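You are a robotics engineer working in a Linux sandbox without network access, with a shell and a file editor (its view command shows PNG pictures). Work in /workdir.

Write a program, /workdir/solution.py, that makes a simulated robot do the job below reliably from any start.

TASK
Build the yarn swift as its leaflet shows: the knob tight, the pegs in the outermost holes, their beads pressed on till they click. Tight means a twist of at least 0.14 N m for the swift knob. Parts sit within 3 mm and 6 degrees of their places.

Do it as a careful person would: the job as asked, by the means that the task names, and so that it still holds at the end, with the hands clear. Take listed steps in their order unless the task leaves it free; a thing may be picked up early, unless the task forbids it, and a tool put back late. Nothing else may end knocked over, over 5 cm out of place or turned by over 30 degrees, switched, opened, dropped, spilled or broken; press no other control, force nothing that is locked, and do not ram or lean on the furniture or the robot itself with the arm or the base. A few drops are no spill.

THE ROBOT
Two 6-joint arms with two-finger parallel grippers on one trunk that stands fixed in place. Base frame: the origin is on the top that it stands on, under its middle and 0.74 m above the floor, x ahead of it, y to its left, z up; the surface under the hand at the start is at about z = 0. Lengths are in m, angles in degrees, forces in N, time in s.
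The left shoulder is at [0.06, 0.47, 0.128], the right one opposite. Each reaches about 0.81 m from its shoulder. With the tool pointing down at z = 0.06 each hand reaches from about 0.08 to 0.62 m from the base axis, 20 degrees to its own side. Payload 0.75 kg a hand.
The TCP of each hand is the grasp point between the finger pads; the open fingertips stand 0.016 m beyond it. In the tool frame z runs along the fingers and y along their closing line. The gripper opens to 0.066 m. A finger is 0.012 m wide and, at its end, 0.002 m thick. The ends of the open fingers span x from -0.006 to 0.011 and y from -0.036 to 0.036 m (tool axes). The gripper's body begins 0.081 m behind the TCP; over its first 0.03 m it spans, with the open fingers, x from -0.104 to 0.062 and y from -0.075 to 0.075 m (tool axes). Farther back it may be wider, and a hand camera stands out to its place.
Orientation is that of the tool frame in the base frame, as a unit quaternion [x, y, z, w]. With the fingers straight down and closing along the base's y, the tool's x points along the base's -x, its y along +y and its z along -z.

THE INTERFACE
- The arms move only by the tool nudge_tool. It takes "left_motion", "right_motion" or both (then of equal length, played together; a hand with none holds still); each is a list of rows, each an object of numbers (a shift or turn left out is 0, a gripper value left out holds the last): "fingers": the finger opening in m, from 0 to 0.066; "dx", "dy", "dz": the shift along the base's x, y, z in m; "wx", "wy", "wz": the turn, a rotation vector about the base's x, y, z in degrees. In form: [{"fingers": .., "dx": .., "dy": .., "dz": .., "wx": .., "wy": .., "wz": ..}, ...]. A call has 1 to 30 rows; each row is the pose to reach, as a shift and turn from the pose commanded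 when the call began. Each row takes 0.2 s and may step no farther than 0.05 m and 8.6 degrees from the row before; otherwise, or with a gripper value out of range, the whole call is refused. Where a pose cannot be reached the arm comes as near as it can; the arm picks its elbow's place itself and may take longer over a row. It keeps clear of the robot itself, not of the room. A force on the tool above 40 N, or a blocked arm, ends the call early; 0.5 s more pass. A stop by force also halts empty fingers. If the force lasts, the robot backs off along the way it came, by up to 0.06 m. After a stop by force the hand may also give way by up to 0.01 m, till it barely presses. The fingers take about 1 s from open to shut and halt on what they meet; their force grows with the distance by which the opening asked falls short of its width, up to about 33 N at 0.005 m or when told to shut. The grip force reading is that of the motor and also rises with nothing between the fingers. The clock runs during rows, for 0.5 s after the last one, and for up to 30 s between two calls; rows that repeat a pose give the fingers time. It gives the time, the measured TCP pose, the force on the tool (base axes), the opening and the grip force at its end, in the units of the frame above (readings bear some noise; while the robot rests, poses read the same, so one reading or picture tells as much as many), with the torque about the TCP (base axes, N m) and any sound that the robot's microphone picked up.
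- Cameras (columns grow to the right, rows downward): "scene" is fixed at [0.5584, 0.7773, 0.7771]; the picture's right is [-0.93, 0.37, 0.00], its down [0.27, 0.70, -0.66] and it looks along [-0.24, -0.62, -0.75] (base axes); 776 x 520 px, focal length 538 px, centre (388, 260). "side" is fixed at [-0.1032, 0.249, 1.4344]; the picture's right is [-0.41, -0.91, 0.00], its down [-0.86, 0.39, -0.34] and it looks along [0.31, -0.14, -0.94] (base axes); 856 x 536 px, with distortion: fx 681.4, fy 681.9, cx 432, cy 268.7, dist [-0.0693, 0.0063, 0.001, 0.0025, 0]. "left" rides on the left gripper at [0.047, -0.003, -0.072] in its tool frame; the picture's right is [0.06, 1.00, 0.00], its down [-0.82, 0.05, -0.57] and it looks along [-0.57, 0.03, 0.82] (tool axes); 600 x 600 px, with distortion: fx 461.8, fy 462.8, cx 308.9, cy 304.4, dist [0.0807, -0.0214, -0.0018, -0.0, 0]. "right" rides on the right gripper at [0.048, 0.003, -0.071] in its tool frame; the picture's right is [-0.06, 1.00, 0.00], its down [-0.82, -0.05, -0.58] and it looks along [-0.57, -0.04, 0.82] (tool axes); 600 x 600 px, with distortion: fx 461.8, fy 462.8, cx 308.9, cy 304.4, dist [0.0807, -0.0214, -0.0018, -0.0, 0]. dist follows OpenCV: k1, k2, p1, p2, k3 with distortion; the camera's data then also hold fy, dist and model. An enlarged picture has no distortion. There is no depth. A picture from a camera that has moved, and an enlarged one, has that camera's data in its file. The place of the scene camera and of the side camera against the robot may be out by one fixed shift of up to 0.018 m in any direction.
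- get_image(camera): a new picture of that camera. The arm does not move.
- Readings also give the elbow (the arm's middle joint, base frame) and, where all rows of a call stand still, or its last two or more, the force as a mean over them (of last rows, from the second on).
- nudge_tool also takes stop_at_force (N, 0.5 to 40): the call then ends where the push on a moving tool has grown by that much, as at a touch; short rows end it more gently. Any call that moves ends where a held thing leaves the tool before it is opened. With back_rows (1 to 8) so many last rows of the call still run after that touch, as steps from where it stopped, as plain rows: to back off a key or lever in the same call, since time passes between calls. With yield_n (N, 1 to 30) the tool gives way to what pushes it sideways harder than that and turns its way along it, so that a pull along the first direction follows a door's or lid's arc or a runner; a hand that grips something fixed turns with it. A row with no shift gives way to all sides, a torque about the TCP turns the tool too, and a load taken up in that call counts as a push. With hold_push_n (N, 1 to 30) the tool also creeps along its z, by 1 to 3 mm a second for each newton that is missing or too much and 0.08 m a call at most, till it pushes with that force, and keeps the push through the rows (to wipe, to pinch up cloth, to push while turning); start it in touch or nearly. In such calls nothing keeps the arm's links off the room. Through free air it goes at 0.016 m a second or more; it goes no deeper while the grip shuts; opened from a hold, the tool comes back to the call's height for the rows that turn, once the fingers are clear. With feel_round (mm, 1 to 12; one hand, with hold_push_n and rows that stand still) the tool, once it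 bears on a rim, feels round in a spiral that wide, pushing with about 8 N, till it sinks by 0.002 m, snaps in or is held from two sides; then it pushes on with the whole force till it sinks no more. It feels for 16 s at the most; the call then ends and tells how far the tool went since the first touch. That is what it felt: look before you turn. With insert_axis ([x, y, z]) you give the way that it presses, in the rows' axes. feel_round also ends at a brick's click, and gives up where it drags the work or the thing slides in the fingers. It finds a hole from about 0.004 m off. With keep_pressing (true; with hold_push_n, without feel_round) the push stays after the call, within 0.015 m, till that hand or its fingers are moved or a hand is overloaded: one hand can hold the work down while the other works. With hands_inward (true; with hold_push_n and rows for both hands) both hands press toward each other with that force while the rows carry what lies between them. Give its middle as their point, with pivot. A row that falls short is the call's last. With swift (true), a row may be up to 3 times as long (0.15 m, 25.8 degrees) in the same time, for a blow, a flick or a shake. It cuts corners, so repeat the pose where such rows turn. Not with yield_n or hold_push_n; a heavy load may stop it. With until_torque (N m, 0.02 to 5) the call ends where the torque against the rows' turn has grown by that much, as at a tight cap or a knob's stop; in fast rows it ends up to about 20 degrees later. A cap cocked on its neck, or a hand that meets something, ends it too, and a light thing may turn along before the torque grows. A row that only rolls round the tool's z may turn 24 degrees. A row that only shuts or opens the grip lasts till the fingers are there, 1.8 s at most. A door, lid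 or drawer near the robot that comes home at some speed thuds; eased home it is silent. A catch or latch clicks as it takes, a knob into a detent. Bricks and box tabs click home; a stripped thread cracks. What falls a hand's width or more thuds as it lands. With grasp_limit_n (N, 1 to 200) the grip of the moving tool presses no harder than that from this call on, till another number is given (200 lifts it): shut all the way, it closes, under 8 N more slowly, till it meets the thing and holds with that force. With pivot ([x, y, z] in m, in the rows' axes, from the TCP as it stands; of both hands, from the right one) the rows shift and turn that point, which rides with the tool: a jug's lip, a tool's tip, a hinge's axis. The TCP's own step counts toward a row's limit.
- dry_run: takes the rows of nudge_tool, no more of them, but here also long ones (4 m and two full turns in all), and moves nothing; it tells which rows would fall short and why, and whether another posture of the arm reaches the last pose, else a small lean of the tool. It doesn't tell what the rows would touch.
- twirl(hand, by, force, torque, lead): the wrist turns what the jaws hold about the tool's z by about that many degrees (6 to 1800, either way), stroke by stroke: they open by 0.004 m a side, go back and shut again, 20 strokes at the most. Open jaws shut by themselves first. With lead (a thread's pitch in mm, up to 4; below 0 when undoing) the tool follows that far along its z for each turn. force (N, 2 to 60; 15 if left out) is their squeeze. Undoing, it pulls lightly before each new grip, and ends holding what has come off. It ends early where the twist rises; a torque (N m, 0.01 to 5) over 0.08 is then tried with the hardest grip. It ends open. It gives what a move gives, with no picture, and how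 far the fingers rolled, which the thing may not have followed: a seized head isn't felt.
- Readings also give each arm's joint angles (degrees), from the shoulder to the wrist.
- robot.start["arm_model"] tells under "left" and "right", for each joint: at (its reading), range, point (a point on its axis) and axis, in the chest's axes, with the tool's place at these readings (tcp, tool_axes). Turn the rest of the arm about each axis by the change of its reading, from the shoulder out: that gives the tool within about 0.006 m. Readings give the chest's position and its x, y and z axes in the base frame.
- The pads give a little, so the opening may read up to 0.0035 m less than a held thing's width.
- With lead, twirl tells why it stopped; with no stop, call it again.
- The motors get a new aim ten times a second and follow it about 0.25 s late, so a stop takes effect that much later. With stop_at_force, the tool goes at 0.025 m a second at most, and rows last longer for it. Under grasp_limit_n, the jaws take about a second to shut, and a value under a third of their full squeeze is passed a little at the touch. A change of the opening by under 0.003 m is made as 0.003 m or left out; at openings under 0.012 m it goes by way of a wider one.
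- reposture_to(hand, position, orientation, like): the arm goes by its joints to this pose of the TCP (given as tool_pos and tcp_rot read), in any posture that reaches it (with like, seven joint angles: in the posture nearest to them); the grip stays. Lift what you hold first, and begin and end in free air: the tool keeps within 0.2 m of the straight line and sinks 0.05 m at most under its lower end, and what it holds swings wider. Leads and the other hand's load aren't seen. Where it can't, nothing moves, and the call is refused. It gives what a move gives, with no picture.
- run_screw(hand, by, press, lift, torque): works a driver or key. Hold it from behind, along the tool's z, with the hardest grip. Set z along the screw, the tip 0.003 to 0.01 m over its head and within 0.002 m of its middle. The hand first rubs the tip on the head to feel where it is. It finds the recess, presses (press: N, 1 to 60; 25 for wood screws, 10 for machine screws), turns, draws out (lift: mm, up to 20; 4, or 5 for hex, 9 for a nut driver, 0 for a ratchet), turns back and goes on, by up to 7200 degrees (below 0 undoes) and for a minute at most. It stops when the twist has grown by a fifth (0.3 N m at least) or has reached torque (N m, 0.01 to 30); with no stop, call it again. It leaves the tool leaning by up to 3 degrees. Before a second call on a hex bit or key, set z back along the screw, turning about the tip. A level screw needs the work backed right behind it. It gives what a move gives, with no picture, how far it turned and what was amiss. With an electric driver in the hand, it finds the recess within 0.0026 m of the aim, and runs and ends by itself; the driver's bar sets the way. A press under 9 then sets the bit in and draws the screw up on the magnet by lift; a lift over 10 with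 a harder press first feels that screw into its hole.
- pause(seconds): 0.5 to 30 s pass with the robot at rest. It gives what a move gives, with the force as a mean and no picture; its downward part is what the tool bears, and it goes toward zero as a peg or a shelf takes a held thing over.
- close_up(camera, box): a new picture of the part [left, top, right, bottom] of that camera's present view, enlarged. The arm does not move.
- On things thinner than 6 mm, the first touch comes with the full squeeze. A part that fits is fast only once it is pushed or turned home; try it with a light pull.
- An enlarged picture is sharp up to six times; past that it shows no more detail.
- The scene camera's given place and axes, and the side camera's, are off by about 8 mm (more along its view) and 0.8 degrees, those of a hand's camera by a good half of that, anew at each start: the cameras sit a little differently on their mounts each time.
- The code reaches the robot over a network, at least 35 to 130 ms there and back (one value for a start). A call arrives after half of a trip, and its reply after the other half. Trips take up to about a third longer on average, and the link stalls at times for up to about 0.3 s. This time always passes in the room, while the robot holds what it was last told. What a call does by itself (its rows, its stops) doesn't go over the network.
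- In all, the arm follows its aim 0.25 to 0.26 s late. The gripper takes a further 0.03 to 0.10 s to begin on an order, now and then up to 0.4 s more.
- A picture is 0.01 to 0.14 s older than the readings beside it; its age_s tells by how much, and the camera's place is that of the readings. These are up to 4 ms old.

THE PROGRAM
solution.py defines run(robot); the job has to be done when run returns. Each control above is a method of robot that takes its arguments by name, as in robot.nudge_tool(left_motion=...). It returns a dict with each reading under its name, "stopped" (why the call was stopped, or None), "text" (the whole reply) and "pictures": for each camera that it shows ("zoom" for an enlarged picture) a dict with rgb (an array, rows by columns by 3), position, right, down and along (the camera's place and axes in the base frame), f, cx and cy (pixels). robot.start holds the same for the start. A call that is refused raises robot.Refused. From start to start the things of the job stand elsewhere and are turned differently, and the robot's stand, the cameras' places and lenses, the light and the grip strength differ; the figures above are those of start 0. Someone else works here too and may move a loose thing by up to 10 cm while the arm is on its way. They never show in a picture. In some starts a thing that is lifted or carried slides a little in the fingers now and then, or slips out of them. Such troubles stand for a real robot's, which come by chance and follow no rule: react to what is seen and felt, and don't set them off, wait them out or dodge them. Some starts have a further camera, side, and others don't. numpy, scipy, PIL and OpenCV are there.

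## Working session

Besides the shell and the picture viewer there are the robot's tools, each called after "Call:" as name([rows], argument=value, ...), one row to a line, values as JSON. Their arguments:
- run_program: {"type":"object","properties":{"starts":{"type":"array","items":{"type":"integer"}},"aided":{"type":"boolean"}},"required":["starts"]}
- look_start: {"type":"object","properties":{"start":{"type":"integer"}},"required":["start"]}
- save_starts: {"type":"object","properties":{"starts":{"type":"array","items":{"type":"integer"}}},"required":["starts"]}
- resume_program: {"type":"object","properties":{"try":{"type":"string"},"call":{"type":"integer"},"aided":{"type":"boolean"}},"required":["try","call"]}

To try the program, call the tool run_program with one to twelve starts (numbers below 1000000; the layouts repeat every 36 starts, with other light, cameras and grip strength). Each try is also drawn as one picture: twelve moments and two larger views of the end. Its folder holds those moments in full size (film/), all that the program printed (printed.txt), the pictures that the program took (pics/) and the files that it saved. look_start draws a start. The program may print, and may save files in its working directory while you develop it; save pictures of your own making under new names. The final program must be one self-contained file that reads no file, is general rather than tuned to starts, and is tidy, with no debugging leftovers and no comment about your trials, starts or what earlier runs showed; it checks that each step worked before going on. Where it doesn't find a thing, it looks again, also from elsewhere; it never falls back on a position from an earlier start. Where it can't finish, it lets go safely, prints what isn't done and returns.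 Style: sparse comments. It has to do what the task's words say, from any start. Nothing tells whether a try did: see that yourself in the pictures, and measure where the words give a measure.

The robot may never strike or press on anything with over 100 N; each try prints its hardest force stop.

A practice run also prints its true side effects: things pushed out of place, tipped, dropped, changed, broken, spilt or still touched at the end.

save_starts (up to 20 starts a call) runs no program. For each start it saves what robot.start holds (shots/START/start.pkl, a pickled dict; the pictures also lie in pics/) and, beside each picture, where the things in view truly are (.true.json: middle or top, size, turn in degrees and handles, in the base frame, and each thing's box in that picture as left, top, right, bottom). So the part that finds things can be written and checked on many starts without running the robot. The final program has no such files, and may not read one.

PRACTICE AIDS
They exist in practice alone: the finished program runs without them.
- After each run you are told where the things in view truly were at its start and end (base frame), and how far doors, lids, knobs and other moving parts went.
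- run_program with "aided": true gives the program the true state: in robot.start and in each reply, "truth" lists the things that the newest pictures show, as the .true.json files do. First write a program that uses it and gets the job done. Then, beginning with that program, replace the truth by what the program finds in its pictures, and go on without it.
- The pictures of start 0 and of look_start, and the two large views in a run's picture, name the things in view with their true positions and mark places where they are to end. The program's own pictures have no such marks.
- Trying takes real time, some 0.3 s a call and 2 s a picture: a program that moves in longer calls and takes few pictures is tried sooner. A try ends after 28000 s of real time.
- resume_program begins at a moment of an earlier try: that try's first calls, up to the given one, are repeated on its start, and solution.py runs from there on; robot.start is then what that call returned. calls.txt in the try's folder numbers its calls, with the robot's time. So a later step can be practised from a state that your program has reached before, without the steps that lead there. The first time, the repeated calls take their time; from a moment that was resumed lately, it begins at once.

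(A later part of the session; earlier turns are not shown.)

```bash
cd /workdir; cat src/b_shapes.py; sed -n 1,277p src/c_view.py
```

```text
class Shape:
    """A solid with its origin in the middle of its underside."""
    colour, height, radius, plain = '', 0, 0, .5

    def paint(self, P):
        return np.full(len(P), CLASSES.index(self.colour))

    def entry(self, origin, directions):
        """How far along each ray the solid is first met; infinite for a miss."""
        middle, reach = UP * self.height / 2, np.hypot(self.radius, self.height / 2)
        nearest = directions @ (middle - origin)
        t = nearest[:, None] + np.linspace(-reach, reach, int(np.clip(reach / .0008, 30, 130)))
        hit = self.inside(origin + directions[:, None] * t[..., None]) & (t > 0)
        return np.where(hit, t, np.inf).min(1)


class Turned(Shape):
    def __init__(self, colour, millimetres, plain=.5):
        self.colour, self.profile, self.plain = colour, np.array(millimetres) / 1000, plain
        self.radius, self.height = self.profile.max(0)
        self.outer = self.profile[:self.profile[:, 1].argmax() + 1]

    def inside(self, P, skin=.0004):
        z = P[..., 2]
        r = np.interp(z, self.outer[:, 1] + np.arange(len(self.outer)) * 1e-9, self.outer[:, 0])
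        return (z > self.outer[0, 1] + skin) & (z < self.height - skin) & (np.hypot(P[..., 0], P[..., 1]) < r - skin)

    def edges(self, eye, step):
        """Points and tangents of the outline and the sharp edges that face the eye."""
        profile, runs = self.profile, np.diff(self.profile, axis=0)
        normals = unit(runs[:, ::-1] * [1, -1])
        away, toward = norm(eye[:2]), np.arctan2(eye[1], eye[0])
        points, tangents = [], []
        for i, (r, z) in enumerate(profile[1:-1], 1):
            a = np.linspace(0, 2 * np.pi, int(np.clip(2 * np.pi * r / step, 14, 200)), endpoint=False)
            below, above = (normals[j, 0] * (away * np.cos(a) - r) + normals[j, 1] * (eye[2] - z) > 0 for j in (i - 1, i))
            convex, sharp = normals[i - 1] @ runs[i] < 0, normals[i - 1] @ normals[i] < .8
            a = a[(below != above) & convex | below & above & sharp] + toward
            points.append(np.c_[r * np.cos(a), r * np.sin(a), np.full(len(a), z)])
            tangents.append(np.c_[-np.sin(a), np.cos(a), 0 * a])
        for (r, z), run, normal in zip(profile, runs, normals):
            k = (normal[0] * r - normal[1] * (eye[2] - z)) / (normal[0] * away + 1e-12)
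            n = int(norm(run) / step + .5)
            if run[1] > 0 and abs(k) < 1 and n:
                for a in toward + np.arccos(k), toward - np.arccos(k):
                    lift = np.array([[np.cos(a), np.sin(a), 0], UP])
                    points.append(([r, z] + run * (np.arange(n)[:, None] + .5) / n) @ lift)
                    tangents.append(np.tile(unit(run @ lift), (n, 1)))
        return np.vstack(points), np.vstack(tangents)

    @lru_cache
    def balls(self):
        z = np.linspace(self.outer[0, 1] + .004, self.height - .004, int(self.height / .009) + 1)
        r = np.interp(z, self.outer[:, 1], self.outer[:, 0])
        return np.array([[*(max(b - .006, 0) * heading(a)[:2]), h, min(b, .006)] for h, b in zip(z, r)
                         for a in np.linspace(0, 360, int(b / .0025) if b > .008 else 1, endpoint=False)])


class Bead(Shape):
    colour, height, radius = 'yellow', .024, .0131
    middle = UP * .012

    def inside(self, P, skin=.0004):
        return (norm(P - self.middle) < self.radius - skin) & (P[..., 2] > skin)

    def edges(self, eye, step):
        sight, k = unit(eye - self.middle), self.radius / norm(eye - self.middle)
        u = unit(np.cross(sight, [.3, .9, .1]))
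        v = np.cross(sight, u)
        a = np.linspace(0, 2 * np.pi, int(np.clip(2 * np.pi * self.radius / step, 14, 200)), endpoint=False)[:, None]
        P = self.middle + self.radius * (k * sight + np.sqrt(1 - k * k) * (np.cos(a) * u + np.sin(a) * v))
        return P[P[:, 2] > 0], (np.cos(a) * v - np.sin(a) * u)[P[:, 2] > 0]

    def balls(self):
        return np.array([[*self.middle, self.radius]])


class Bar(Shape):
    """An arm of the cross, along its x axis."""
    colour, height, radius, width = 'wood', .016, .165, .028
    NOTCH, BAND, HOLES = .0142, (.0404, .0745), (.09, .12, .15)

    def __init__(self, band, notch_up):
        self.band, self.notch_up = band, notch_up
        L, W, H, N = self.radius, self.width / 2, self.height, self.NOTCH
        floor, roof = (0, H / 2) if notch_up else (H / 2, H)
        lines = []
        for x in 1, -1:
            for y in 1, -1:
                side = (0, y, 0)
                lines += [((x * N, y * W, H), (x * L, y * W, H), UP, side), ((x * N, y * W, 0), (x * L, y * W, 0), -UP, side),
                          ((0, y * W, roof), (x * N, y * W, roof), UP, side), ((0, y * W, floor), (x * N, y * W, floor), -UP, side),
                          ((x * L, y * W, 0), (x * L, y * W, H), (x, 0, 0), side)]
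                lines += [((x * b, y * W, 0), (x * b, y * W, H), side, side) for b in self.BAND]
            lines += [((x * L, -W, H), (x * L, W, H), UP, (x, 0, 0)), ((x * L, -W, 0), (x * L, W, 0), -UP, (x, 0, 0))]
            lines += [((x * b, -W, z), (x * b, W, z), up, up) for b in self.BAND for z, up in ((H, UP), (0, -UP))]
            lines += [((x * N, -W, H * notch_up), (x * N, W, H * notch_up), UP if notch_up else -UP, (-x, 0, 0))]
        self.lines = np.array(lines, float)
        self.holes = [(0, roof, .00415), (0, floor, .00415)] + [(x * h, H - .0003, .00505) for x in (1, -1) for h in self.HOLES]

    def paint(self, P):
        banded = (abs(P[:, 0]) > self.BAND[0]) & (abs(P[:, 0]) < self.BAND[1])
        return np.where(banded, CLASSES.index(self.band), CLASSES.index('wood'))

    def inside(self, P, skin=.0004):
        x, y, z = abs(P[..., 0]), abs(P[..., 1]), P[..., 2] - self.height / 2
        notch = (x < self.NOTCH + skin) & ((z if self.notch_up else -z) > -skin)
        return (x < self.radius - skin) & (y < self.width / 2 - skin) & (abs(z) < self.height / 2 - skin) & ~notch

    def edges(self, eye, step):
        points, tangents = [], []
        for a, b, one, other in self.lines:
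            facing = (eye - a) @ one > 0, (eye - a) @ other > 0
            n = int(norm(b - a) / step + .5)
            if n and (facing[0] != facing[1] or facing[0] and one @ other > 0):
                points.append(a + (b - a) * (np.arange(n)[:, None] + .5) / n)
                tangents.append(np.tile(unit(b - a), (n, 1)))
        a = np.arange(14) * np.pi / 7
        for x, z, r in self.holes:
            points.append(np.c_[x + r * np.cos(a), r * np.sin(a), np.full(14, z)])
            tangents.append(np.c_[-np.sin(a), np.cos(a), 0 * a])
        return np.vstack(points), np.vstack(tangents)

    @lru_cache
    def balls(self):
        return np.array([[x, y, .008, .009] for x in np.linspace(-.157, .157, 27) for y in (-.006, .006)])


# Brightness, red against blue and green against both, as logarithms over the table's colour; then their spreads.
COLOURS = {
    'table': (0, 0, 0, .2, .05, .025),
    'green': (-.5, .14, .15, .22, .06, .035),
    'wood': (-.15, .85, .03, .25, .12, .025),
    'yellow': (-.28, 1.36, .32, .28, .17, .06),
    'purple': (-.5, .3, -.42, .22, .08, .08),
    'white': (.25, .33, 0, .2, .06, .025),
    'teal': (-.37, -.49, .35, .25, .22, .1),
    'orange': (-.2, 1.24, -.08, .25, .14, .03),
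    'brown': (-.62, .89, -.01, .16, .07, .02),
    'black': (-1.2, .24, -.01, .35, .08, .03),
}
CLASSES = [*COLOURS, 'shaded wood']

SHAPES = {
    'foot': Turned('green', [(0, 0), (65, 1.2), (65, 9.2), (62, 11), (26, 17), (22.8, 21.7), (3.9, 22), (3.9, 116.5),
                             (2.8, 118), (0, 118)]),
    'column': Turned('wood', [(0, 0), (20, 0), (20, 8), (14, 16), (14, 34), (20, 42), (20, 50), (4.15, 50), (4.15, 49)]),
    'ring': Turned('white', [(0, 0), (19.8, .2), (19.9, 8.7), (4.15, 9), (4.15, 8)]),
    'teal arm': Bar('teal', True),
    'orange arm': Bar('orange', False),
    'collar': Turned('yellow', [(0, 0), (11.6, 0), (11.9, 8.4), (4.15, 9), (4.15, 8)]),
    'knob': Turned('purple', [(0, 0), (17, 0), (17, 16), (14, 20), (0, 20)], .27),
    'peg': Turned('wood', [(0, 11), (8, 11), (8, 19), (7, 23), (7, 81), (4, 81), (4, 88), (3.3, 89), (0, 89)]),
    'bead': Bead(),
}
PEG_WITH_TENON = Turned('shaded wood', [(0, 0), (4.2, 0), (4.9, 1), (4.9, 11), *SHAPES['peg'].profile[1:] * 1000])

# Where a part is held: its width there, the height on the part and how far beyond the TCP the pads touch.
Hold = namedtuple('Hold', 'width height bite')
HOLDS = {
    'foot': Hold(.008, .056, .01), 'column': Hold(.04, .005, .0125), 'ring': Hold(.04, .005, .0125),
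    'teal arm': Hold(.028, .005, .0125), 'orange arm': Hold(.028, .012, .01), 'collar': Hold(.024, .005, .0125),
    'knob': Hold(.033, .01, .009), 'peg': Hold(.014, .034, .01), 'bead': Hold(.026, .012, .007),
}
BAR_ON_EDGE = Hold(.016, .008, .016)
# The parts on the spindle in their order, and the heights of their undersides.
SEATS = {'column': .022, 'ring': .072, 'teal arm': .081, 'orange arm': .081, 'collar': .097, 'knob': .107}
KIT = {**dict.fromkeys(SEATS, 1), 'peg': 4, 'bead': 4}


class Part:
    def __init__(self, kind, p, R=None):
        self.kind, self.shape, self.hold = kind, SHAPES[kind], HOLDS[kind]
        self.is_bar = isinstance(self.shape, Bar)
        self.p, self.R = np.array(p, float), np.eye(3) if R is None else R
        self.tries, self.balks, self.cramped, self.lost, self.unsure = 0, 0, 0, False, False
        # The bead that has clicked onto a peg, and goes wherever the peg goes.
        self.bead = None

    def world(self, P):
        return P @ self.R.T + self.p

    def local(self, X):
        return (X - self.p) @ self.R

    def middle(self):
        return self.world(UP * self.shape.height / 2)

    def fallen(self):
        return tilt_of(self.R) > 25

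    def moved(self, shift):
        part = copy(self)
        part.p = self.p + shift
        return part

    def lay(self, spot, toward, tilt):
        """Rests the part on the table, with its axis tilted toward a bearing."""
        self.shape = PEG_WITH_TENON if self.kind == 'peg' else self.shape
        self.hold = BAR_ON_EDGE if self.is_bar and tilt == 90 else HOLDS[self.kind]
        self.R, half = align(self.R[:, 2], rot_z(toward) @ rot_y(tilt) @ UP) @ self.R, self.shape.height / 2
        aside = Bar.width / 2 if self.is_bar else self.shape.radius
        self.p = spot * FLAT + UP * (aside if tilt % 180 else half) - self.R[:, 2] * half
        return self

    def rolls(self):
        """A bar as it would lie on each of its four faces."""
        bars = [copy(self).shift(self.middle(), np.r_[0, 0, 0, angle * self.R[:, 0]]) for angle in range(0, 360, 90)]
        return [bar.lay(self.middle(), bearing(bar.R[:, 2]), 90 * round(tilt_of(bar.R) / 90)) for bar in bars]

    def face(self, axis):
        """Turns the part about its middle until it points that way."""
        return self.shift(self.middle(), np.r_[0, 0, 0, turn_of(align(self.R[:, 2], axis))])

    def shift(self, pivot, motion):
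        R = turn(motion[3:])
        self.p, self.R = pivot + R @ (self.p - pivot) + motion[:3], R @ self.R
        return self

    def balls(self):
        balls = self.shape.balls()
        return np.c_[self.world(balls[:, :3]), balls[:, 3]]


def finger_corners(gap, side):
    """Corners of a hull around one finger, in tool axes."""
    rings = ((.0165, -.0035, .008, 0, .002), (-.035, -.024, .025, .004, .026), (-.05, -.028, .028, .005, .027))
    rings = [*np.linspace(*rings[:2], 5), rings[2]]
    return np.array([(x, side * (gap / 2 + y), z) for z, x0, x1, y0, y1 in rings for x in (x0, x1) for y in (y0, y1)])


class View:
    """A hand camera's picture, placed by the arm's present calibration."""

    def __init__(self, arm, picture, screens=()):
        self.arm, self.gap, self.screens = arm, arm.read('finger_gap'), screens
        R = camera_axes(picture) @ arm.mount[1].T
        self.q = arm.unchain(picture['position'] - R @ arm.mount[0], R)
        self.f = np.array([picture['f'], picture.get('fy', picture['f'])], float)
        self.centre = np.array([picture['cx'], picture['cy']]) - .5
        self.distortion = np.array(picture.get('dist', np.zeros(5)), float)
        self.rgb = np.asarray(picture['rgb'])[..., :3]
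        self.size = np.array(self.rgb.shape[1::-1])
        self.place()
        self.table = self.table_colour() if arm.table_colour is None else arm.table_colour
        self.cache = {}

    def place(self, fingers=(1, -1)):
        """Takes the camera's pose from the calibration, and masks these fingers and the screens."""
        self.p, self.R = self.arm.camera(self.q)
        p, R = self.arm.pose(self.q)
        mask = np.zeros(self.rgb.shape[:2], np.uint8)
        for corners in [finger_corners(self.gap, side) @ R.T + p for side in fingers] + [
                box for box in self.screens if ((box - self.p) @ self.R[:, 2]).min() > .02]:
            cv2.fillConvexPoly(mask, cv2.convexHull(np.clip(self.project(corners), -5000, 5000).astype(np.int32)), 1)
        margin = self.f[0] * (.016 if self.arm.errors.any() else .08)
        self.free = cv2.distanceTransform(1 - mask, cv2.DIST_L2, 3) > margin
        self.free[:3] = self.free[-3:] = self.free[:, :3] = self.free[:, -3:] = False

    def between_fingers(self):
        """This view for what the hand holds: nothing hides it, but it is in the fingers' shade."""
        view, classes = copy(self), self.classes.copy()
        classes[..., CLASSES.index('wood')] = classes[..., CLASSES.index('shaded wood')]
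        view.cache, view.screens = {**self.cache, 'classes': classes}, ()
        view.place(())
        return view

    def table_colour(self):
        X = np.mgrid[0:.5:.01, -.5:.5:.01, 0:1].reshape(3, -1).T
        u = self.project(X)
        rgb = self.at(self.rgb, u)[self.at(self.free, u)].astype(float) + 1
        if len(rgb) < 20:
            rgb = self.rgb[self.free][::50].astype(float) + 1
        blueness = rgb[:, 2] / rgb[:, 0]
        usual = np.median(blueness[blueness >= np.median(blueness) * .9])
        return np.median(rgb[abs(np.log(blueness / usual)) <= .08], axis=0)

    def project(self, X):
        C = (X - self.p) @ self.R
        depth = np.maximum(C[..., 2], 1e-3)
        x, y = C[..., 0] / depth, C[..., 1] / depth
        k1, k2, p1, p2, k3 = self.distortion
        r = np.minimum(x * x + y * y, 1.2)
        g = 1 + r * (k1 + r * (k2 + r * k3))
        near = r < 1.2
        return np.stack([x * g + near * (2 * p1 * x * y + p2 * (r + 2 * x * x)),
                         y * g + near * (2 * p2 * x * y + p1 * (r + 2 * y * y))], -1) * self.f + self.centre

    def at(self, image, u):
        i = np.clip(np.rint(u), 0, self.size - 1).astype(int)
        return image[i[..., 1], i[..., 0]]

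    def sees(self, X):
        return self.at(self.free, self.project(X))

    def tones(self):
        logs = np.log((cv2.GaussianBlur(self.rgb.astype(np.float32), (0, 0), 1) + 8) / np.float32(self.table + 8))
        return logs @ np.float32([[1 / 3, 1, -.5], [1 / 3, 0, 1], [1 / 3, -1, -.5]])

    @property
    def classes(self):
        """For each pixel, how likely each of CLASSES is, from 0 to 255."""
        if 'classes' not in self.cache:
            tones = self.tones()
            fits = np.dstack([(1 + (((tones - c[:3]) / c[3:]) ** 2).sum(2) / 5) ** -4 / c[3:].prod()
                              for c in np.float32(list(COLOURS.values()))])
            shares = 255 * fits / (fits.sum(2, keepdims=True) + .3)
            shaded = shares[..., CLASSES.index('wood')] + shares[..., CLASSES.index('brown')]
            self.cache['classes'] = np.dstack([shares, shaded]).astype(np.uint8)
        return self.cache['classes']

    def share(self, colour, u):
        return self.at(self.classes[..., CLASSES.index(colour)], u) / 255

    @property
    def contrast(self):
        if 'contrast' not in self.cache:
            rgb = cv2.GaussianBlur(self.rgb.astype(np.float32), (0, 0), .8) / np.float32(self.table)
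            self.cache['contrast'] = rgb @ np.float32([[1 / 3, 1.5, -1.5], [1 / 3, 0, 3], [1 / 3, -1.5, -1.5]])
        return self.cache['contrast']

    def nearest_edges(self, u, normals, reach):
        """Offsets along the normals to the most likely edge, and its strength."""
        t = np.arange(-reach - 1.5, reach + 1.6, .5)
        profile = 0
        for aside in -1.5, 0, 1.5:
            w = np.float32(u[:, None] + t[:, None] * normals[:, None] + aside * normals[:, None, ::-1] * [1, -1])
            profile = profile + cv2.remap(self.contrast, w[..., 0], w[..., 1], cv2.INTER_LINEAR, borderMode=cv2.BORDER_REPLICATE) / 3
        slope = norm(profile[:, 2:] - profile[:, :-2])
        a, b, c, t = slope[:, :-2], slope[:, 1:-1], slope[:, 2:], t[2:-2]
        merit = np.where((b >= a) & (b >= c), np.sqrt(b) * np.exp(-.75 * (t / reach) ** 2), 0)
        best = np.arange(len(u)), merit.argmax(1)
        a, b, c = a[best], b[best], c[best]
        return t[best[1]] + np.clip(.25 * (a - c) / np.minimum(a - 2 * b + c, -1e-6), -.5, .5), b * (merit[best] > 0)

    def hidden(self, X, parts):
        out = np.zeros(len(X), bool)
        rays = unit(X - self.p)
        for part in parts:
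            eye, directions = part.local(self.p), rays @ part.R
            middle = UP * part.shape.height / 2 - eye
            close = ~out & (norm(np.cross(directions, middle)) < np.hypot(part.shape.radius, part.shape.height / 2))
            if close.any():
                out[close] = part.shape.entry(eye, directions[close]) < norm(X - self.p)[close] - .0005
        return out

    def outline(self, part, others=(), pixels=6):
        """World points of the part's visible edges, with their tangents."""
        eye = part.local(self.p)
        P, T = part.shape.edges(eye, norm(eye) / self.f[0] * pixels)
        X, T = part.world(P), T @ part.R.T
        keep = self.sees(X)
        keep[keep] = ~self.hidden(X[keep], {part, *others})
        return X[keep], T[keep]

    def measure(self, part, others, reach):
        """Edge points, how their offsets change as they move, the offsets in pixels and their weights."""
        X, T = self.outline(part, others)
        if not len(X):
            return X, X, np.zeros(0), np.zeros(0)
        u = self.project(X)
        normals = unit(self.project(X + 1e-4 * T) - u)[:, ::-1] * [1, -1]
        offsets, strength = self.nearest_edges(u, normals, reach)
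        slopes = np.stack([((self.project(X + d) - u) * normals).sum(1) for d in np.eye(3) * 1e-5], 1) / 1e-5
        return X, slopes, offsets, np.clip((strength - .008) / .04, 0, 1)

    def match(self, part, shifts, others=()):
        """How well the colours inside and outside the outline agree, for each shift of the part."""
        eye = part.local(self.p)
        P, T = part.shape.edges(eye, max(part.shape.radius / 14, .003))
        aside = unit(np.cross(T, P - eye)) * max(.0022, 2.2 * norm(eye) / self.f[0])
        P = np.vstack([P + aside, P - aside])
        rays = unit(P - eye)
        depth = part.shape.entry(eye, rays)
        on = np.isfinite(depth)
        P[on] = eye + rays[on] * depth[on, None]
        rim = np.tile(on[:len(T)] != on[len(T):], 2)
        rim &= (part.kind != 'foot') | (P[:, 2] < .015)
        P, on = P[rim], on[rim]
        X = part.world(P)
        u = self.project(X + shifts[:, None])
        seen = self.at(self.free, u) & ~self.hidden(X, set(others) - {part})
        i = np.clip(np.rint(u), 0, self.size - 1).astype(int)
        agree = self.classes[i[..., 1], i[..., 0], part.shape.paint(P)] / 255 * seen
        inner, outer = (agree[:, m].sum(1) / np.maximum(seen[:, m].sum(1), .45 * m.sum() + 1) for m in (on, ~on))
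        return inner - outer


def robust(offsets, weights, scale):
    return weights / (1 + (offsets / scale) ** 2) ** 1.5


def fit(views, parts, spread, others=(), pivot=None, axes=np.eye(3), reaches=(7, 4, 2.5, 2)):
    """Moves the parts as one body onto their edges; returns the share of their outline that is met.

    spread is how far they may be from where they are now: shifts, then turns about the pivot, in the given axes.
    """
    pivot = parts[0].p.copy() if pivot is None else pivot
    basis = np.kron(np.eye(2), axes) * spread
    total, met = np.zeros(6), 0
    for reach in reaches:
        X, slopes, offsets, weights = map(np.concatenate, zip(*[
            view.measure(part, [*parts, *others], reach) for view in views for part in parts]))
        if len(X) < 10:
            return 0
        J = np.c_[slopes, np.radians(np.cross(X - pivot, slopes))] @ basis
        step = np.zeros(6)
        for scale in reach, reach / 2, reach / 3, reach / 4, reach / 4:
            w = robust(offsets - J @ step, weights, scale) / max(.8, reach / 3) ** 2
            step = np.linalg.solve(J.T @ (J * w[:, None]) + np.eye(6), J.T @ (w * offsets) - total)
        for part in parts:
            part.shift(pivot, basis @ step)
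        pivot, total = pivot + (basis @ step)[:3], total + step
        met = np.mean((abs(offsets - J @ step) < 1) * (weights > .2))
    return met


def grid(reach, step, axes=np.eye(3)[:2]):
    t = np.arange(-int(reach / step), int(reach / step) + 1) * step
    return np.stack(np.meshgrid(*[t] * len(axes)), -1).reshape(-1, len(axes)) @ axes


def spot_foot(view):
    """The foot as this one view places it, whatever the calibration, or None."""
    green = view.classes[..., CLASSES.index('green')] > 100
    green = cv2.morphologyEx(np.uint8(green & view.free), cv2.MORPH_OPEN, np.ones((5, 5)))
    _, _, stats, centres = cv2.connectedComponentsWithStats(green)
    best, best_match = None, .45
    for area, centre in zip(stats[1:, 4], centres[1:]):
        ray = unit(view.R @ np.r_[(centre - view.centre) / view.f, 1])
        distance = (.012 - view.p[2]) / min(ray[2], -.1)
        if distance > .8 or not .3 < area / (np.pi * (.065 * view.f[0] / distance) ** 2 * max(-ray[2], .1)) < 2.5:
            continue
        foot = Part('foot', view.p + ray * distance - .012 * UP)
        shifts = (grid(.04, .004)[:, None] + grid(.16 * distance, .02 * distance, ray[None])).reshape(-1, 3)
        scores = view.match(foot, shifts)
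        if scores.max() > best_match:
            foot.p += shifts[scores.argmax()]
            best, best_match = foot, scores.max()
    if best and fit([view], [best], [.02, .02, .02, 5, 5, 0], reaches=(9, 7, 5, 3, 2)) > .45:
        return best
    return None


def calibrate_roughly(arms, sightings):
    """Finds the arms' errors from views of the foot; returns the foot."""
    middle = np.median([foot.p[:2] for _, foot in sightings], axis=0)
    seen = [(view, (foot.p - view.p) @ view.R, foot.R[:, 2] @ view.R) for view, foot in sightings
            if norm(foot.p[:2] - middle) < .12]

    def misfit(x, scale):
        errors = dict(zip(arms, x[2:].reshape(len(arms), -1) * Arm.ERRORS))
        out = [x[2:]]
        for view, offset, normal in seen:
            p, R = view.arm.camera(view.q, errors[view.arm])
            miss, ray = p + R @ offset - [*x[:2], 0], R @ unit(offset)
            r = np.r_[(miss - .8 * ray * (ray @ miss)) / (.003 * norm(offset)), (R @ normal)[:2] / .015]
            out.append(r * scale / (norm(r) + 1e-9) * np.sqrt(np.log1p(r @ r / scale ** 2)))
        return np.concatenate(out)

    x = np.r_[middle, np.zeros(18 * len(arms))]
    for scale in 20, 4:
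        x = least_squares(misfit, x, x_scale='jac', max_nfev=30, args=(scale,)).x
    for arm, errors in zip(arms, x[2:].reshape(len(arms), -1)):
        arm.errors = errors * Arm.ERRORS
    return Part('foot', [*x[:2], 0])


def calibrate(arms, views, parts, reaches):
    """Adjusts the arms' errors and the parts' places on the table to all edges in all views."""
    first = 18 * len(arms)
    size = first + 3 * len(parts)
    for reach in reaches:
        blocks = []
        for view in views:
            view.place()
            moved = [view.arm.camera(view.q, view.arm.errors + d) for d in np.diag(Arm.ERRORS) / 100]
            twists = 100 * np.array([np.r_[p - view.p, np.radians(turn_of(R @ view.R.T))] for p, R in moved])
            for k, part in enumerate(parts):
                X, slopes, offsets, weights = view.measure(part, parts, reach)
                J = np.zeros((len(X), size))
                a = 18 * arms.index(view.arm)
                J[:, a:a + 18] = -np.c_[slopes, np.cross(X - view.p, slopes)] @ twists.T
                J[:, first + 3 * k:][:, :2] = slopes[:, :2] * .01
                if part.is_bar:
                    J[:, first + 3 * k + 2] = np.radians(np.cross(X - part.p, slopes)[:, 2])
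                blocks.append((J, offsets, weights * min(1, (60 / (len(X) + 1)) ** .5)))
        J, offsets, weights = map(np.concatenate, zip(*blocks))
        total = np.r_[np.concatenate([arm.errors / Arm.ERRORS for arm in arms]), np.zeros(size - first)]
        step = np.zeros(size)
        for scale in reach, reach / 2, reach / 3, reach / 4:
            w = robust(offsets - J @ step, weights, scale)
            step = np.linalg.solve(J.T @ (J * w[:, None]) + np.eye(size), J.T @ (w * offsets) - total)
        for arm, d in zip(arms, step[:first].reshape(-1, 18)):
            arm.errors = arm.errors + d * Arm.ERRORS
        for part, d in zip(parts, step[first:].reshape(-1, 3)):
            part.shift(part.p, np.r_[d[:2] * .01, 0, 0, 0, d[2]])
    for view in views:
        view.place()
```

```bash
cd /workdir; sed -n 60,253p src/d_find.py; grep -h "found" runs/062_start137/trace.txt | cut -c1-130 | tail -12; awk '$1>=697 && $1<=890' runs/062_start135/trace.txt | grep -v " track \| peg peg" | cut -c1-150 | head -40
```

```text
def peaks(places, scores, floor, apart):
    out = []
    for i in np.argsort(-scores):
        if scores[i] < floor:
            break
        if all(norm(places[i] - places[j]) > apart for j in out):
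            out.append(i)
    return out


def round_places(views, models, table):
    """Likely places of a part that rests as one of these models does at the origin."""
    model, cells = models[0], np.mgrid[-.1:.75:.0025, -.7:.7:.0025, 0:1].reshape(3, -1).T
    cells = cells[table.at(table.room, cells) > 0]
    inner = cells + UP * (.012 if model.kind == 'foot' else model.middle()[2] * 1.2)
    total = np.zeros((len(models), len(cells)))
    for view in views:
        coloured = cv2.dilate(view.classes[..., CLASSES.index(model.shape.colour)], np.ones((9, 9))) * view.free
        likely = np.flatnonzero((view.at(coloured, view.project(inner)) > 150) & (norm(cells - view.p) < .7))
        tiles = np.floor(cells[likely] / .08) @ [100, 1, 0]
        for tile in np.unique(tiles):
            members = likely[tiles == tile]
            middle = cells[members].mean(0)
            total[:, members] += np.maximum([view.match(m.moved(middle), cells[members] - middle) for m in models], 0) ** 2
    return [models[total[:, i].argmax()].moved(cells[i]) for i in peaks(cells, total.max(0), .2, .02)[:12]]


def bar_places(views, kind, table, fallen):
    shape, X = SHAPES[kind], table.cells + UP * Bar.height
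    colours, total = 0, 1e-3
    for view in views:
        u = view.project(X)
        weight = view.at(view.free, u) * view.p[2] ** 4 / norm(X - view.p) ** 6
        colours, total = colours + weight * [view.share(shape.band, u), view.share('wood', u)], total + weight
    band, wood = np.float32(colours / total * table.top)
    around, scores, yaws = grid(.171, table.CELL).reshape(69, 69, 3).transpose(1, 0, 2), [], np.arange(0, 180, 2)
    for yaw in yaws:
        x, y, _ = np.moveaxis(abs(around @ rot_z(yaw)), -1, 0)
        on, banded = (x < shape.radius) & (y < shape.width / 2), (x > Bar.BAND[0]) & (x < Bar.BAND[1])
        scores.append(np.prod([cv2.filter2D(image, -1, np.float32(mask / mask.sum()))
                               for image, mask in ((band, on & banded), (wood, on & ~banded))], axis=0).ravel())
    cells, scores = table.cells.reshape(-1, 3), np.array(scores)
    places = [Part(kind, cells[i], rot_z(yaws[scores[:, i].argmax()])) for i in peaks(cells, scores.max(0), .08, .05)[:3]]
    places = [roll for place in places for roll in (place.rolls() if fallen else [place])]
    for place in places:
        fit(views, [place], [.005, .005, 0, 0, 0, 3], reaches=(10, 7))
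    return places


def blobs(views, colour, table, known):
    """Points in space at which the views agree on a colour that no known part accounts for."""
    cells, votes = table.cells[:, :, None] + np.arange(.005, .2, .01)[:, None] * UP, 0
    for view in views:
        fresh = np.uint8(view.free)
        for ball in (ball for part in known if part.shape.colour in colour for ball in part.balls()):
            radius = (ball[3] + .003) * view.f[0] / norm(ball[:3] - view.p)
            cv2.circle(fresh, np.clip(view.project(ball[:3]), -5000, 5000).astype(int).tolist(), int(radius), 0, -1)
        votes = votes + view.at(fresh * (view.classes[..., CLASSES.index(colour)] / 255 - .5), view.project(cells))
    labels = ndimage.label((votes > .6) & (table.room[..., None] > 0))[0]
    weights = np.bincount(labels.ravel(), votes.ravel() * (labels.ravel() > 0))
    return [np.average(cells[labels == k], 0, votes[labels == k] ** 3) for k in np.argsort(-weights)[:4] if weights[k] > 3]


def places_aloft(views, kind, table, known, hints):
    """Likely places of a part that leans against other things or lies on them."""
    model = Part(kind, np.zeros(3)).lay(0, 0, 0)
    if model.is_bar:
        groups = [((a + b) / 2, [turn(roll * unit(b - a)) @ align(heading(0), unit(b - a)) for roll in range(0, 360, 15)])
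                  for a, b in combinations(blobs(views, model.shape.band, table, known), 2) if abs(norm(b - a) - .115) < .025]
    else:
        tilts = range(0, {'bead': 1, 'peg': 181, 'knob': 181}.get(kind, 91), 15)
        turns = [rot_z(toward) @ rot_y(tilt) for tilt in tilts
                 for toward in np.linspace(0, 360, int(1 + 18 * heading(tilt)[1]), endpoint=False)]
        spots = [hint.middle() + .006 * UP for hint in hints] + blobs(views, model.shape.colour, table, known)
        groups = [(spot, turns) for spot in spots]
    places = []
    for spot, turns in groups:
        guesses = [copy(model).shift(model.middle(), np.r_[spot - model.middle(), turn_of(R)]) for R in turns]
        places += likeliest(views[-3:], guesses, grid(.012, .004, np.eye(3)), 6 + 6 * model.is_bar, known)
    things, open_ground = np.vstack([other.balls() for other in known]), ndimage.binary_erosion(table.bare, iterations=3)
    for place in places:
        place.hold = BAR_ON_EDGE if place.is_bar and abs(place.R[2, 1]) > abs(place.R[2, 2]) else place.hold
        place.score = merit(views, place, known, 6 * (kind != 'bead')) - .08
        own = place.balls()
        gap = (cdist(own[:, :3], things[:, :3]) - own[:, 3:] - things[:, 3]).min()
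        # It needs something to lean on.
        place.score -= .17 * (gap > .008 and table.at(open_ground, own[:, :3]).all())
    level = [copy(place).face(UP) for place in sorted(places, key=lambda place: -place.score)[:2] if not place.is_bar]
    for place in level:
        place.score = merit(views, place, known, 0) - .03
    return places + level


def detect(views, wanted, table, known=(), fallen=False):
    """Finds the wanted number of each kind of part on the table, apart from the known ones."""
    places = []
    for kind in sorted(set(wanted) | ({'bead', 'collar'} if {'bead', 'collar'} & set(wanted) else set())):
        model = Part(kind, .009 * UP * (kind == 'peg'))
        places += bar_places(views, kind, table, fallen) if model.is_bar else round_places(views, [model], table)
        if fallen and kind in wanted and kind not in ('foot', 'bead') and not model.is_bar:
            places += round_places(views, [copy(model).lay(0, toward, 90) for toward in range(0, 180, 10)], table)
        if fallen and kind == 'knob':
            places += round_places(views, [end_for_end(model)], table)
    for place in places:
        place.score = merit(views, place, known)
        if fallen and place.kind == 'peg':
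            # The table's edge looks like a lying peg, and a standing one hardly shows against its holder.
            place.score += -.3 * (table.at(table.room, place.middle()) < .012) if place.fallen() else .1
    taken = []
    for place in sorted(places, key=lambda place: -place.score):
        if place.score > .18 and all(norm((place.middle() - other.middle())[:2]) > .015 or other.p[2] > .03
                                     for other in [*known, *taken]):
            taken.append(place)
    return [place for kind, count in wanted.items() for place in [t for t in taken if t.kind == kind][:count]]


def find_bore(views, part, others):
    """The direction of the dark bore of the knob or of a bead; None if the views do not show a bead's."""
    is_bead = part.kind == 'bead'
    ways = unit(np.random.default_rng(0).normal(size=(4000, 3))) if is_bead else np.array([-part.R[:, 2], part.R[:, 2]])
    across = unit(np.cross(ways, [.3, .9, .1]))
    around = np.array([np.cos(a) * across + np.sin(a) * np.cross(ways, across) for a in np.arange(12) * np.pi / 6])
    scores = np.zeros(len(ways))
    for view in views:
        seen = copy(part)
        if fit([view], [seen], [.004, .004, .004, 0, 0, 0], others, reaches=(6, 4, 3, 2)) < .5 * part.shape.plain:
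            continue
        centres = seen.middle() + .01 * ways
        light = np.log(cv2.GaussianBlur(view.rgb.max(2), (0, 0), 1) + 10.)
        inner, outer = (view.at(light, view.project(X)) for X in (centres + .0022 * around, centres + .006 * around))
        facing = (unit(view.p - centres) * ways).sum(1)
        darkness = np.percentile(outer, 25, axis=0) - np.percentile(inner, 60, axis=0)
        scores += (np.maximum(darkness, 0) - .15) * (facing > .3) * view.sees(centres)
    trace('bore', part, score=scores.max(), way=ways[scores.argmax()] / 1000)
    if not is_bead:
        return ways[scores.argmax()]
    weights = np.maximum(scores - .7 * scores.max(), 0) * (ways @ ways[scores.argmax()] > .9)
    return unit(weights @ ways) if scores.max() > .1 else None


def end_for_end(part):
    return copy(part).face(-part.R[:, 2])


def relocate(views, parts, reach, others=(), step=.0015):
    """Shifts parts that stand on the table to where their colours fit best."""
    shifts = grid(reach, step)
    scores = sum(view.match(part, shifts, [*parts, *others]) for view in views for part in parts)
    best = shifts[np.argmax(scores - .1 * norm(shifts) / reach)]
    for part in parts:
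        part.p = part.p + best


def likeliest(views, guesses, shifts, count, others=()):
    """The few guesses whose colours fit best, each moved by its best shift."""
    scores = np.array([sum(view.match(guess, shifts, others) for view in views) - 2 * norm(shifts) for guess in guesses])
    return [guesses[i].moved(shifts[scores[i].argmax()]) for i in np.argsort(-scores.max(1))[:count]]


def fit_load(view, part):
    """Fits the part that the camera's own hand holds, however it has slid; returns the share of its outline met."""
    view, (p, R), shape = view.between_fingers(), view.arm.pose(), part.shape
    pads, long = p + R[:, 2] * part.hold.bite, part.is_bar or shape.height > .04
    if part.is_bar:
        # The edges say little about where along its length a bar is held; its bands do.
        shifts = grid(.08, .004, part.R.T[:1])
        scores = view.match(part, shifts) + .3 * (norm(shifts) == 0)
        part.p = part.p + shifts[scores.argmax()]
    usual = len(view.outline(part)[0]) + 1

    def held(guess):
        middle = guess.world(UP * np.clip(guess.local(pads)[2], 0, shape.height))
        ahead, across, along = (middle - pads) @ R
        return abs(across) < .005 and abs(ahead - .002) < shape.radius + .002 and -.012 < along < .008

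    def refine(guess, lean, reaches):
        guess, lean = copy(guess), lean * (part.kind != 'bead')
        fit([view], [guess], [.003, .001 + lean / 3000, .003, lean, lean, part.is_bar], (), pads, R, reaches)
        met = fit([view], [guess], [.002, .001, .002, long, 2 * long, part.is_bar], (), pads, R, (4, 3, 2, 2))
        shown = min(len(view.outline(guess)[0]) / usual, 1)
        return met * shown * held(guess) - .08 * (lean > 0 and not long), guess

    slid, = likeliest([view], [part], grid(.008, .001, R.T[::2]), 1)
    fits = [refine(part, 0, ()), refine(slid, 0, (12, 8, 5)), refine(slid, 3, (14, 9, 6, 4))]
    fits += [refine(guess, 3, (25, 18, 12, 8, 5)) for guess in (part, slid) if long]
    if max(met for met, _ in fits) < shape.plain + .1 * long:
        guesses = [part.moved(depth * R[:, 2]).shift(pads, np.r_[0, 0, 0, angles])
                   for angles in grid(30 * (part.kind != 'bead'), 7.5, R.T[:2]) for depth in np.arange(-.01, shape.height, .01)]
        guesses = likeliest([view], [part, *filter(held, guesses)], grid(.007, .003, R.T), 16)
        fits += [(met - .05, guess) for met, guess in (refine(guess, 6, (25, 18, 12, 8, 5)) for guess in guesses)]
    met, best = max(fits, key=lambda entry: entry[0])
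    part.p, part.R = best.p, best.R
    return met
1003 2112s FAILED the peg was not found tb=
1018 2163s found peg [210.3,176.7,9.0] err[-1.7,0.7,8.5] tilt0/0.0 scores=[27.0,12.4,12.5,-4.8,-5.1,-10.5,-13.2,-0.1,-0.6,-2.9,-13
1028 2203s found peg [366.9,-53.5,8.0] err[16.4,-64.7,-123.0] tilt0/90.0 scores=[27.6,-2.8,8.5,-8.0,2.7,-0.8,6.0,1.9,0.1,-4.1,-3.8
1039 2244s found peg [208.9,169.0,8.0] err[5.9,36.5,-37.0] tilt0/90.0 scores=[31.2,0.9,24.4,8.5,-2.9,-6.6,-10.4,-2.0,7.3,-2.8,-1.7
1058 2326s found peg [-108.2,-280.6,76.1] err[-173.6,-266.3,-34.5] tilt0/62.7 scores=[25.4,0.9,-3.4,2.8,2.8,1.1,-1.0,7.7,-6.1,-8.0
1080 2418s found peg [458.9,56.7,51.3] err[101.1,33.3,-100.9] tilt0/118.4 scores=[27.0,8.9,9.4,-14.6,-14.9,4.2,-15.3,-6.5,-6.6,-5.
1098 2494s found peg [395.9,-526.1,63.4] err[154.8,-358.9,-32.4] tilt0/39.8 scores=[-1.9,-0.9,-3.1,-2.5,-1.6,-2.5,12.1,6.5,26.3,11
1098 2494s FAILED the peg was not found tb=
1113 2543s found peg [210.3,177.1,9.0] err[-1.7,1.1,8.5] tilt0/0.0 scores=[26.8,13.0,13.3,-2.8,-5.3,-7.3,-12.7,0.3,1.7,-6.1,-9.1,-
1123 2584s found peg [210.4,177.0,9.0] err[-1.6,1.0,8.5] tilt0/0.0 scores=[28.3,8.7,-7.7,1.5,11.2,-14.8,-21.7,1.2,0.6,-0.8,-0.4,-3
1134 2625s found peg [208.2,169.2,8.0] err[9.4,35.7,-37.0] tilt0/90.0 scores=[31.8,-6.4,-5.6,-10.2,-6.2,22.2,-9.6,-2.9,-2.0,-5.0,-
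1153 2707s found peg [210.4,177.2,-0.7] err[-1.6,1.2,-1.2] tilt0/0.0 scores=[24.7,19.2,16.5,2.2,-2.0,-1.1,-2.4,9.1,-5.1,-2.7,-7.1,
697 1018s FAILED a peg does not stand upright tb=
713 1047s found peg [467.0,-77.1,92.3] err[141.8,-59.6,-55.4] tilt0/111.9 scores=[23.3,11.1,6.8,-1.7,6.3,2.3,-6.5,3.8,1.4,-2.1,-9.6,-8.0,-7.2,18.0,-12
723 1081s found peg [201.1,141.5,9.0] err[-1.9,4.5,8.5] tilt0/0.0 scores=[31.0,10.2,-0.8,10.9,-14.5,-8.1,-16.9,2.4,2.7,2.1,3.9,3.2,4.4,-3.5,0.4,0.8,0.
734 1120s found peg [211.9,446.8,3.5] err[12.4,268.8,-24.5] tilt0/67.5 scores=[34.5,-9.7,-7.2,-9.9,-13.4,11.0,14.1,-2.7,-2.9,-0.8,-3.3,-3.2,-4.3,-5.2,
734 1120s FAILED the peg is out of reach tb=
750 1177s found peg [202.5,147.4,7.1] err[-4.4,-33.1,-29.4] tilt0/79.1 scores=[53.8,55.7,28.1,16.1,14.3,46.4,22.5,43.1,42.6]
760 1206s confirm peg [205.9,147.4,7.1] err[33.5,-25.0,5.6] tilt86/79.1 score=0.02 both=[0.0,-0.0]
762 1208s found peg [294.4,-69.4,8.0] err[13.6,-91.9,-123.0] tilt0/90.0 scores=[68.6]
769 1221s FAILED the peg is out of reach tb=
783 1242s found peg [115.2,127.6,8.0] err[-9.1,6.9,-2.0] tilt86/90.0 scores=[41.6,-14.4,3.4,19.4,12.6,5.6,28.2,13.9,5.0,4.2,1.0,13.6,5.1,21.3,18.8,31.
786 1272s confirm peg [209.0,144.3,8.0] err[-2.7,7.2,-2.0] tilt86/90.0 score=0.29 both=[0.3,0.2]
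788 1275s found peg [360.9,-272.5,9.0] err[52.9,-115.5,-76.5] tilt0/0.0 scores=[45.6]
791 1284s confirm peg [360.3,-262.7,9.0] err[52.3,-105.7,-76.5] tilt0/0.0 score=-0.08 both=[-0.2,-0.2]
793 1287s found scores=[]
795 1293s found scores=[]
798 1303s found scores=[]
808 1319s found peg [123.8,114.6,8.0] err[-2.6,1.4,-2.0] tilt86/90.0 scores=[38.1]
819 1343s found peg [121.5,119.0,8.0] err[-3.9,2.8,-2.0] tilt86/90.0 scores=[48.5]
821 1358s confirm peg [208.6,145.1,8.0] err[-2.6,5.4,-2.0] tilt86/90.0 score=0.73 both=[0.7,0.5]
824 1361s over peg [208.6,145.1,8.0] l g35.9 F[-1.7,2.0,-0.5] cost15.8 pitch0 miss=[-0.0,0.4,-1.0]
826 1363s load peg [208.2,146.9,7.3] err[-1.9,5.3,0.1] tilt86/86.4 l g12.3 F[0.3,0.2,-0.7] off[-32.0,0.3,9.0] met=0.96 moved=[-0.1,1.9,-2.1]
829 1366s load peg [244.1,175.8,39.3] err[-1.3,5.2,-0.5] tilt90/89.8 l g12.3 F[2.7,-7.3,-1.7] off[-32.1,2.2,9.7] met=0.92 moved=[-0.3,0.2,0.2]
831 1368s put peg [244.3,177.5,8.8] l g12.3 F[-3.1,7.5,6.3] tilt=90 cost=0.41 miss=[-0.1,0.8,-0.4] pitch=3.49
834 1371s confirm peg [244.3,177.4,8.0] err[-1.1,5.3,-2.0] tilt86/90.0 score=0.73 both=[0.7,0.5]
836 1374s confirm peg [243.6,177.0,8.0] err[-1.7,5.5,-2.0] tilt86/90.0 score=0.64 both=[0.6,0.4]
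838 1377s over peg [243.6,177.0,8.0] l g36.3 F[-1.0,6.3,1.1] cost5.9 pitch40 miss=[-0.9,-0.2,-0.2]
840 1378s load peg [244.9,177.1,-8.8] err[4.1,4.1,0.5] tilt86/64.3 l g12.3 F[-0.7,4.8,0.7] off[-23.7,0.0,33.3] met=0.51 moved=[-6.0,2.1,1.8]
843 1385s load peg [261.3,433.9,256.8] err[-2.7,6.2,2.0] tilt49/22.2 l g12.3 F[-0.3,-1.7,-5.5] off[-14.0,-0.0,47.1] met=0.56 moved=[6.2,-0.1,-3.1]
871 1438s lifted r g27.6 F[0.1,-0.4,-2.2] short=[0.0,0.0,1.1] tipped=-0.14
874 1441s load peg [202.8,103.6,107.2] err[-3.6,4.8,-10.3] tilt27/1.6 l g12.3 F[-5.1,8.4,-2.6] off[-5.7,-0.4,44.9] met=0.58 moved=[-4.1,-0.6,10.5]
877 1445s aim peg [202.8,103.6,107.2] l g12.3 F[-4.2,4.5,-1.3] miss=[-0.2,0.4,4.3] X=[200.5,105.9,92.3]
878 1447s in peg [202.8,103.6,107.2] l g12.3 F[-4.1,4.6,-0.3] miss=[-0.4,-0.3,-4.1] x=[-8.8,-3.1]
879 1448s lower peg [202.8,103.6,107.2] l g12.3 F[5.4,-8.6,0.8] miss=[-0.0,-1.0,-4.0]
880 1448s load peg [200.3,105.7,79.0] err[-2.7,4.2,-8.5] tilt27/0.6 l g12.3 F[5.4,-8.6,0.8] off[-9.6,-0.8,55.4] met=0.58 moved=[0.6,0.2,-1.5]
880 1448s down peg [200.3,105.7,79.0] miss=[0.1,-0.1,-2.8]
882 ['grip', 'release', 'leave', 'set_pegs'] thud 
884 1453s seated peg [200.6,105.7,81.5] err[117.3,37.0,115.9] tilt87/1.8 met=0 d=[0.0,0.0,0.0]
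884 1453s FAILED the peg is not in its place tb=
```

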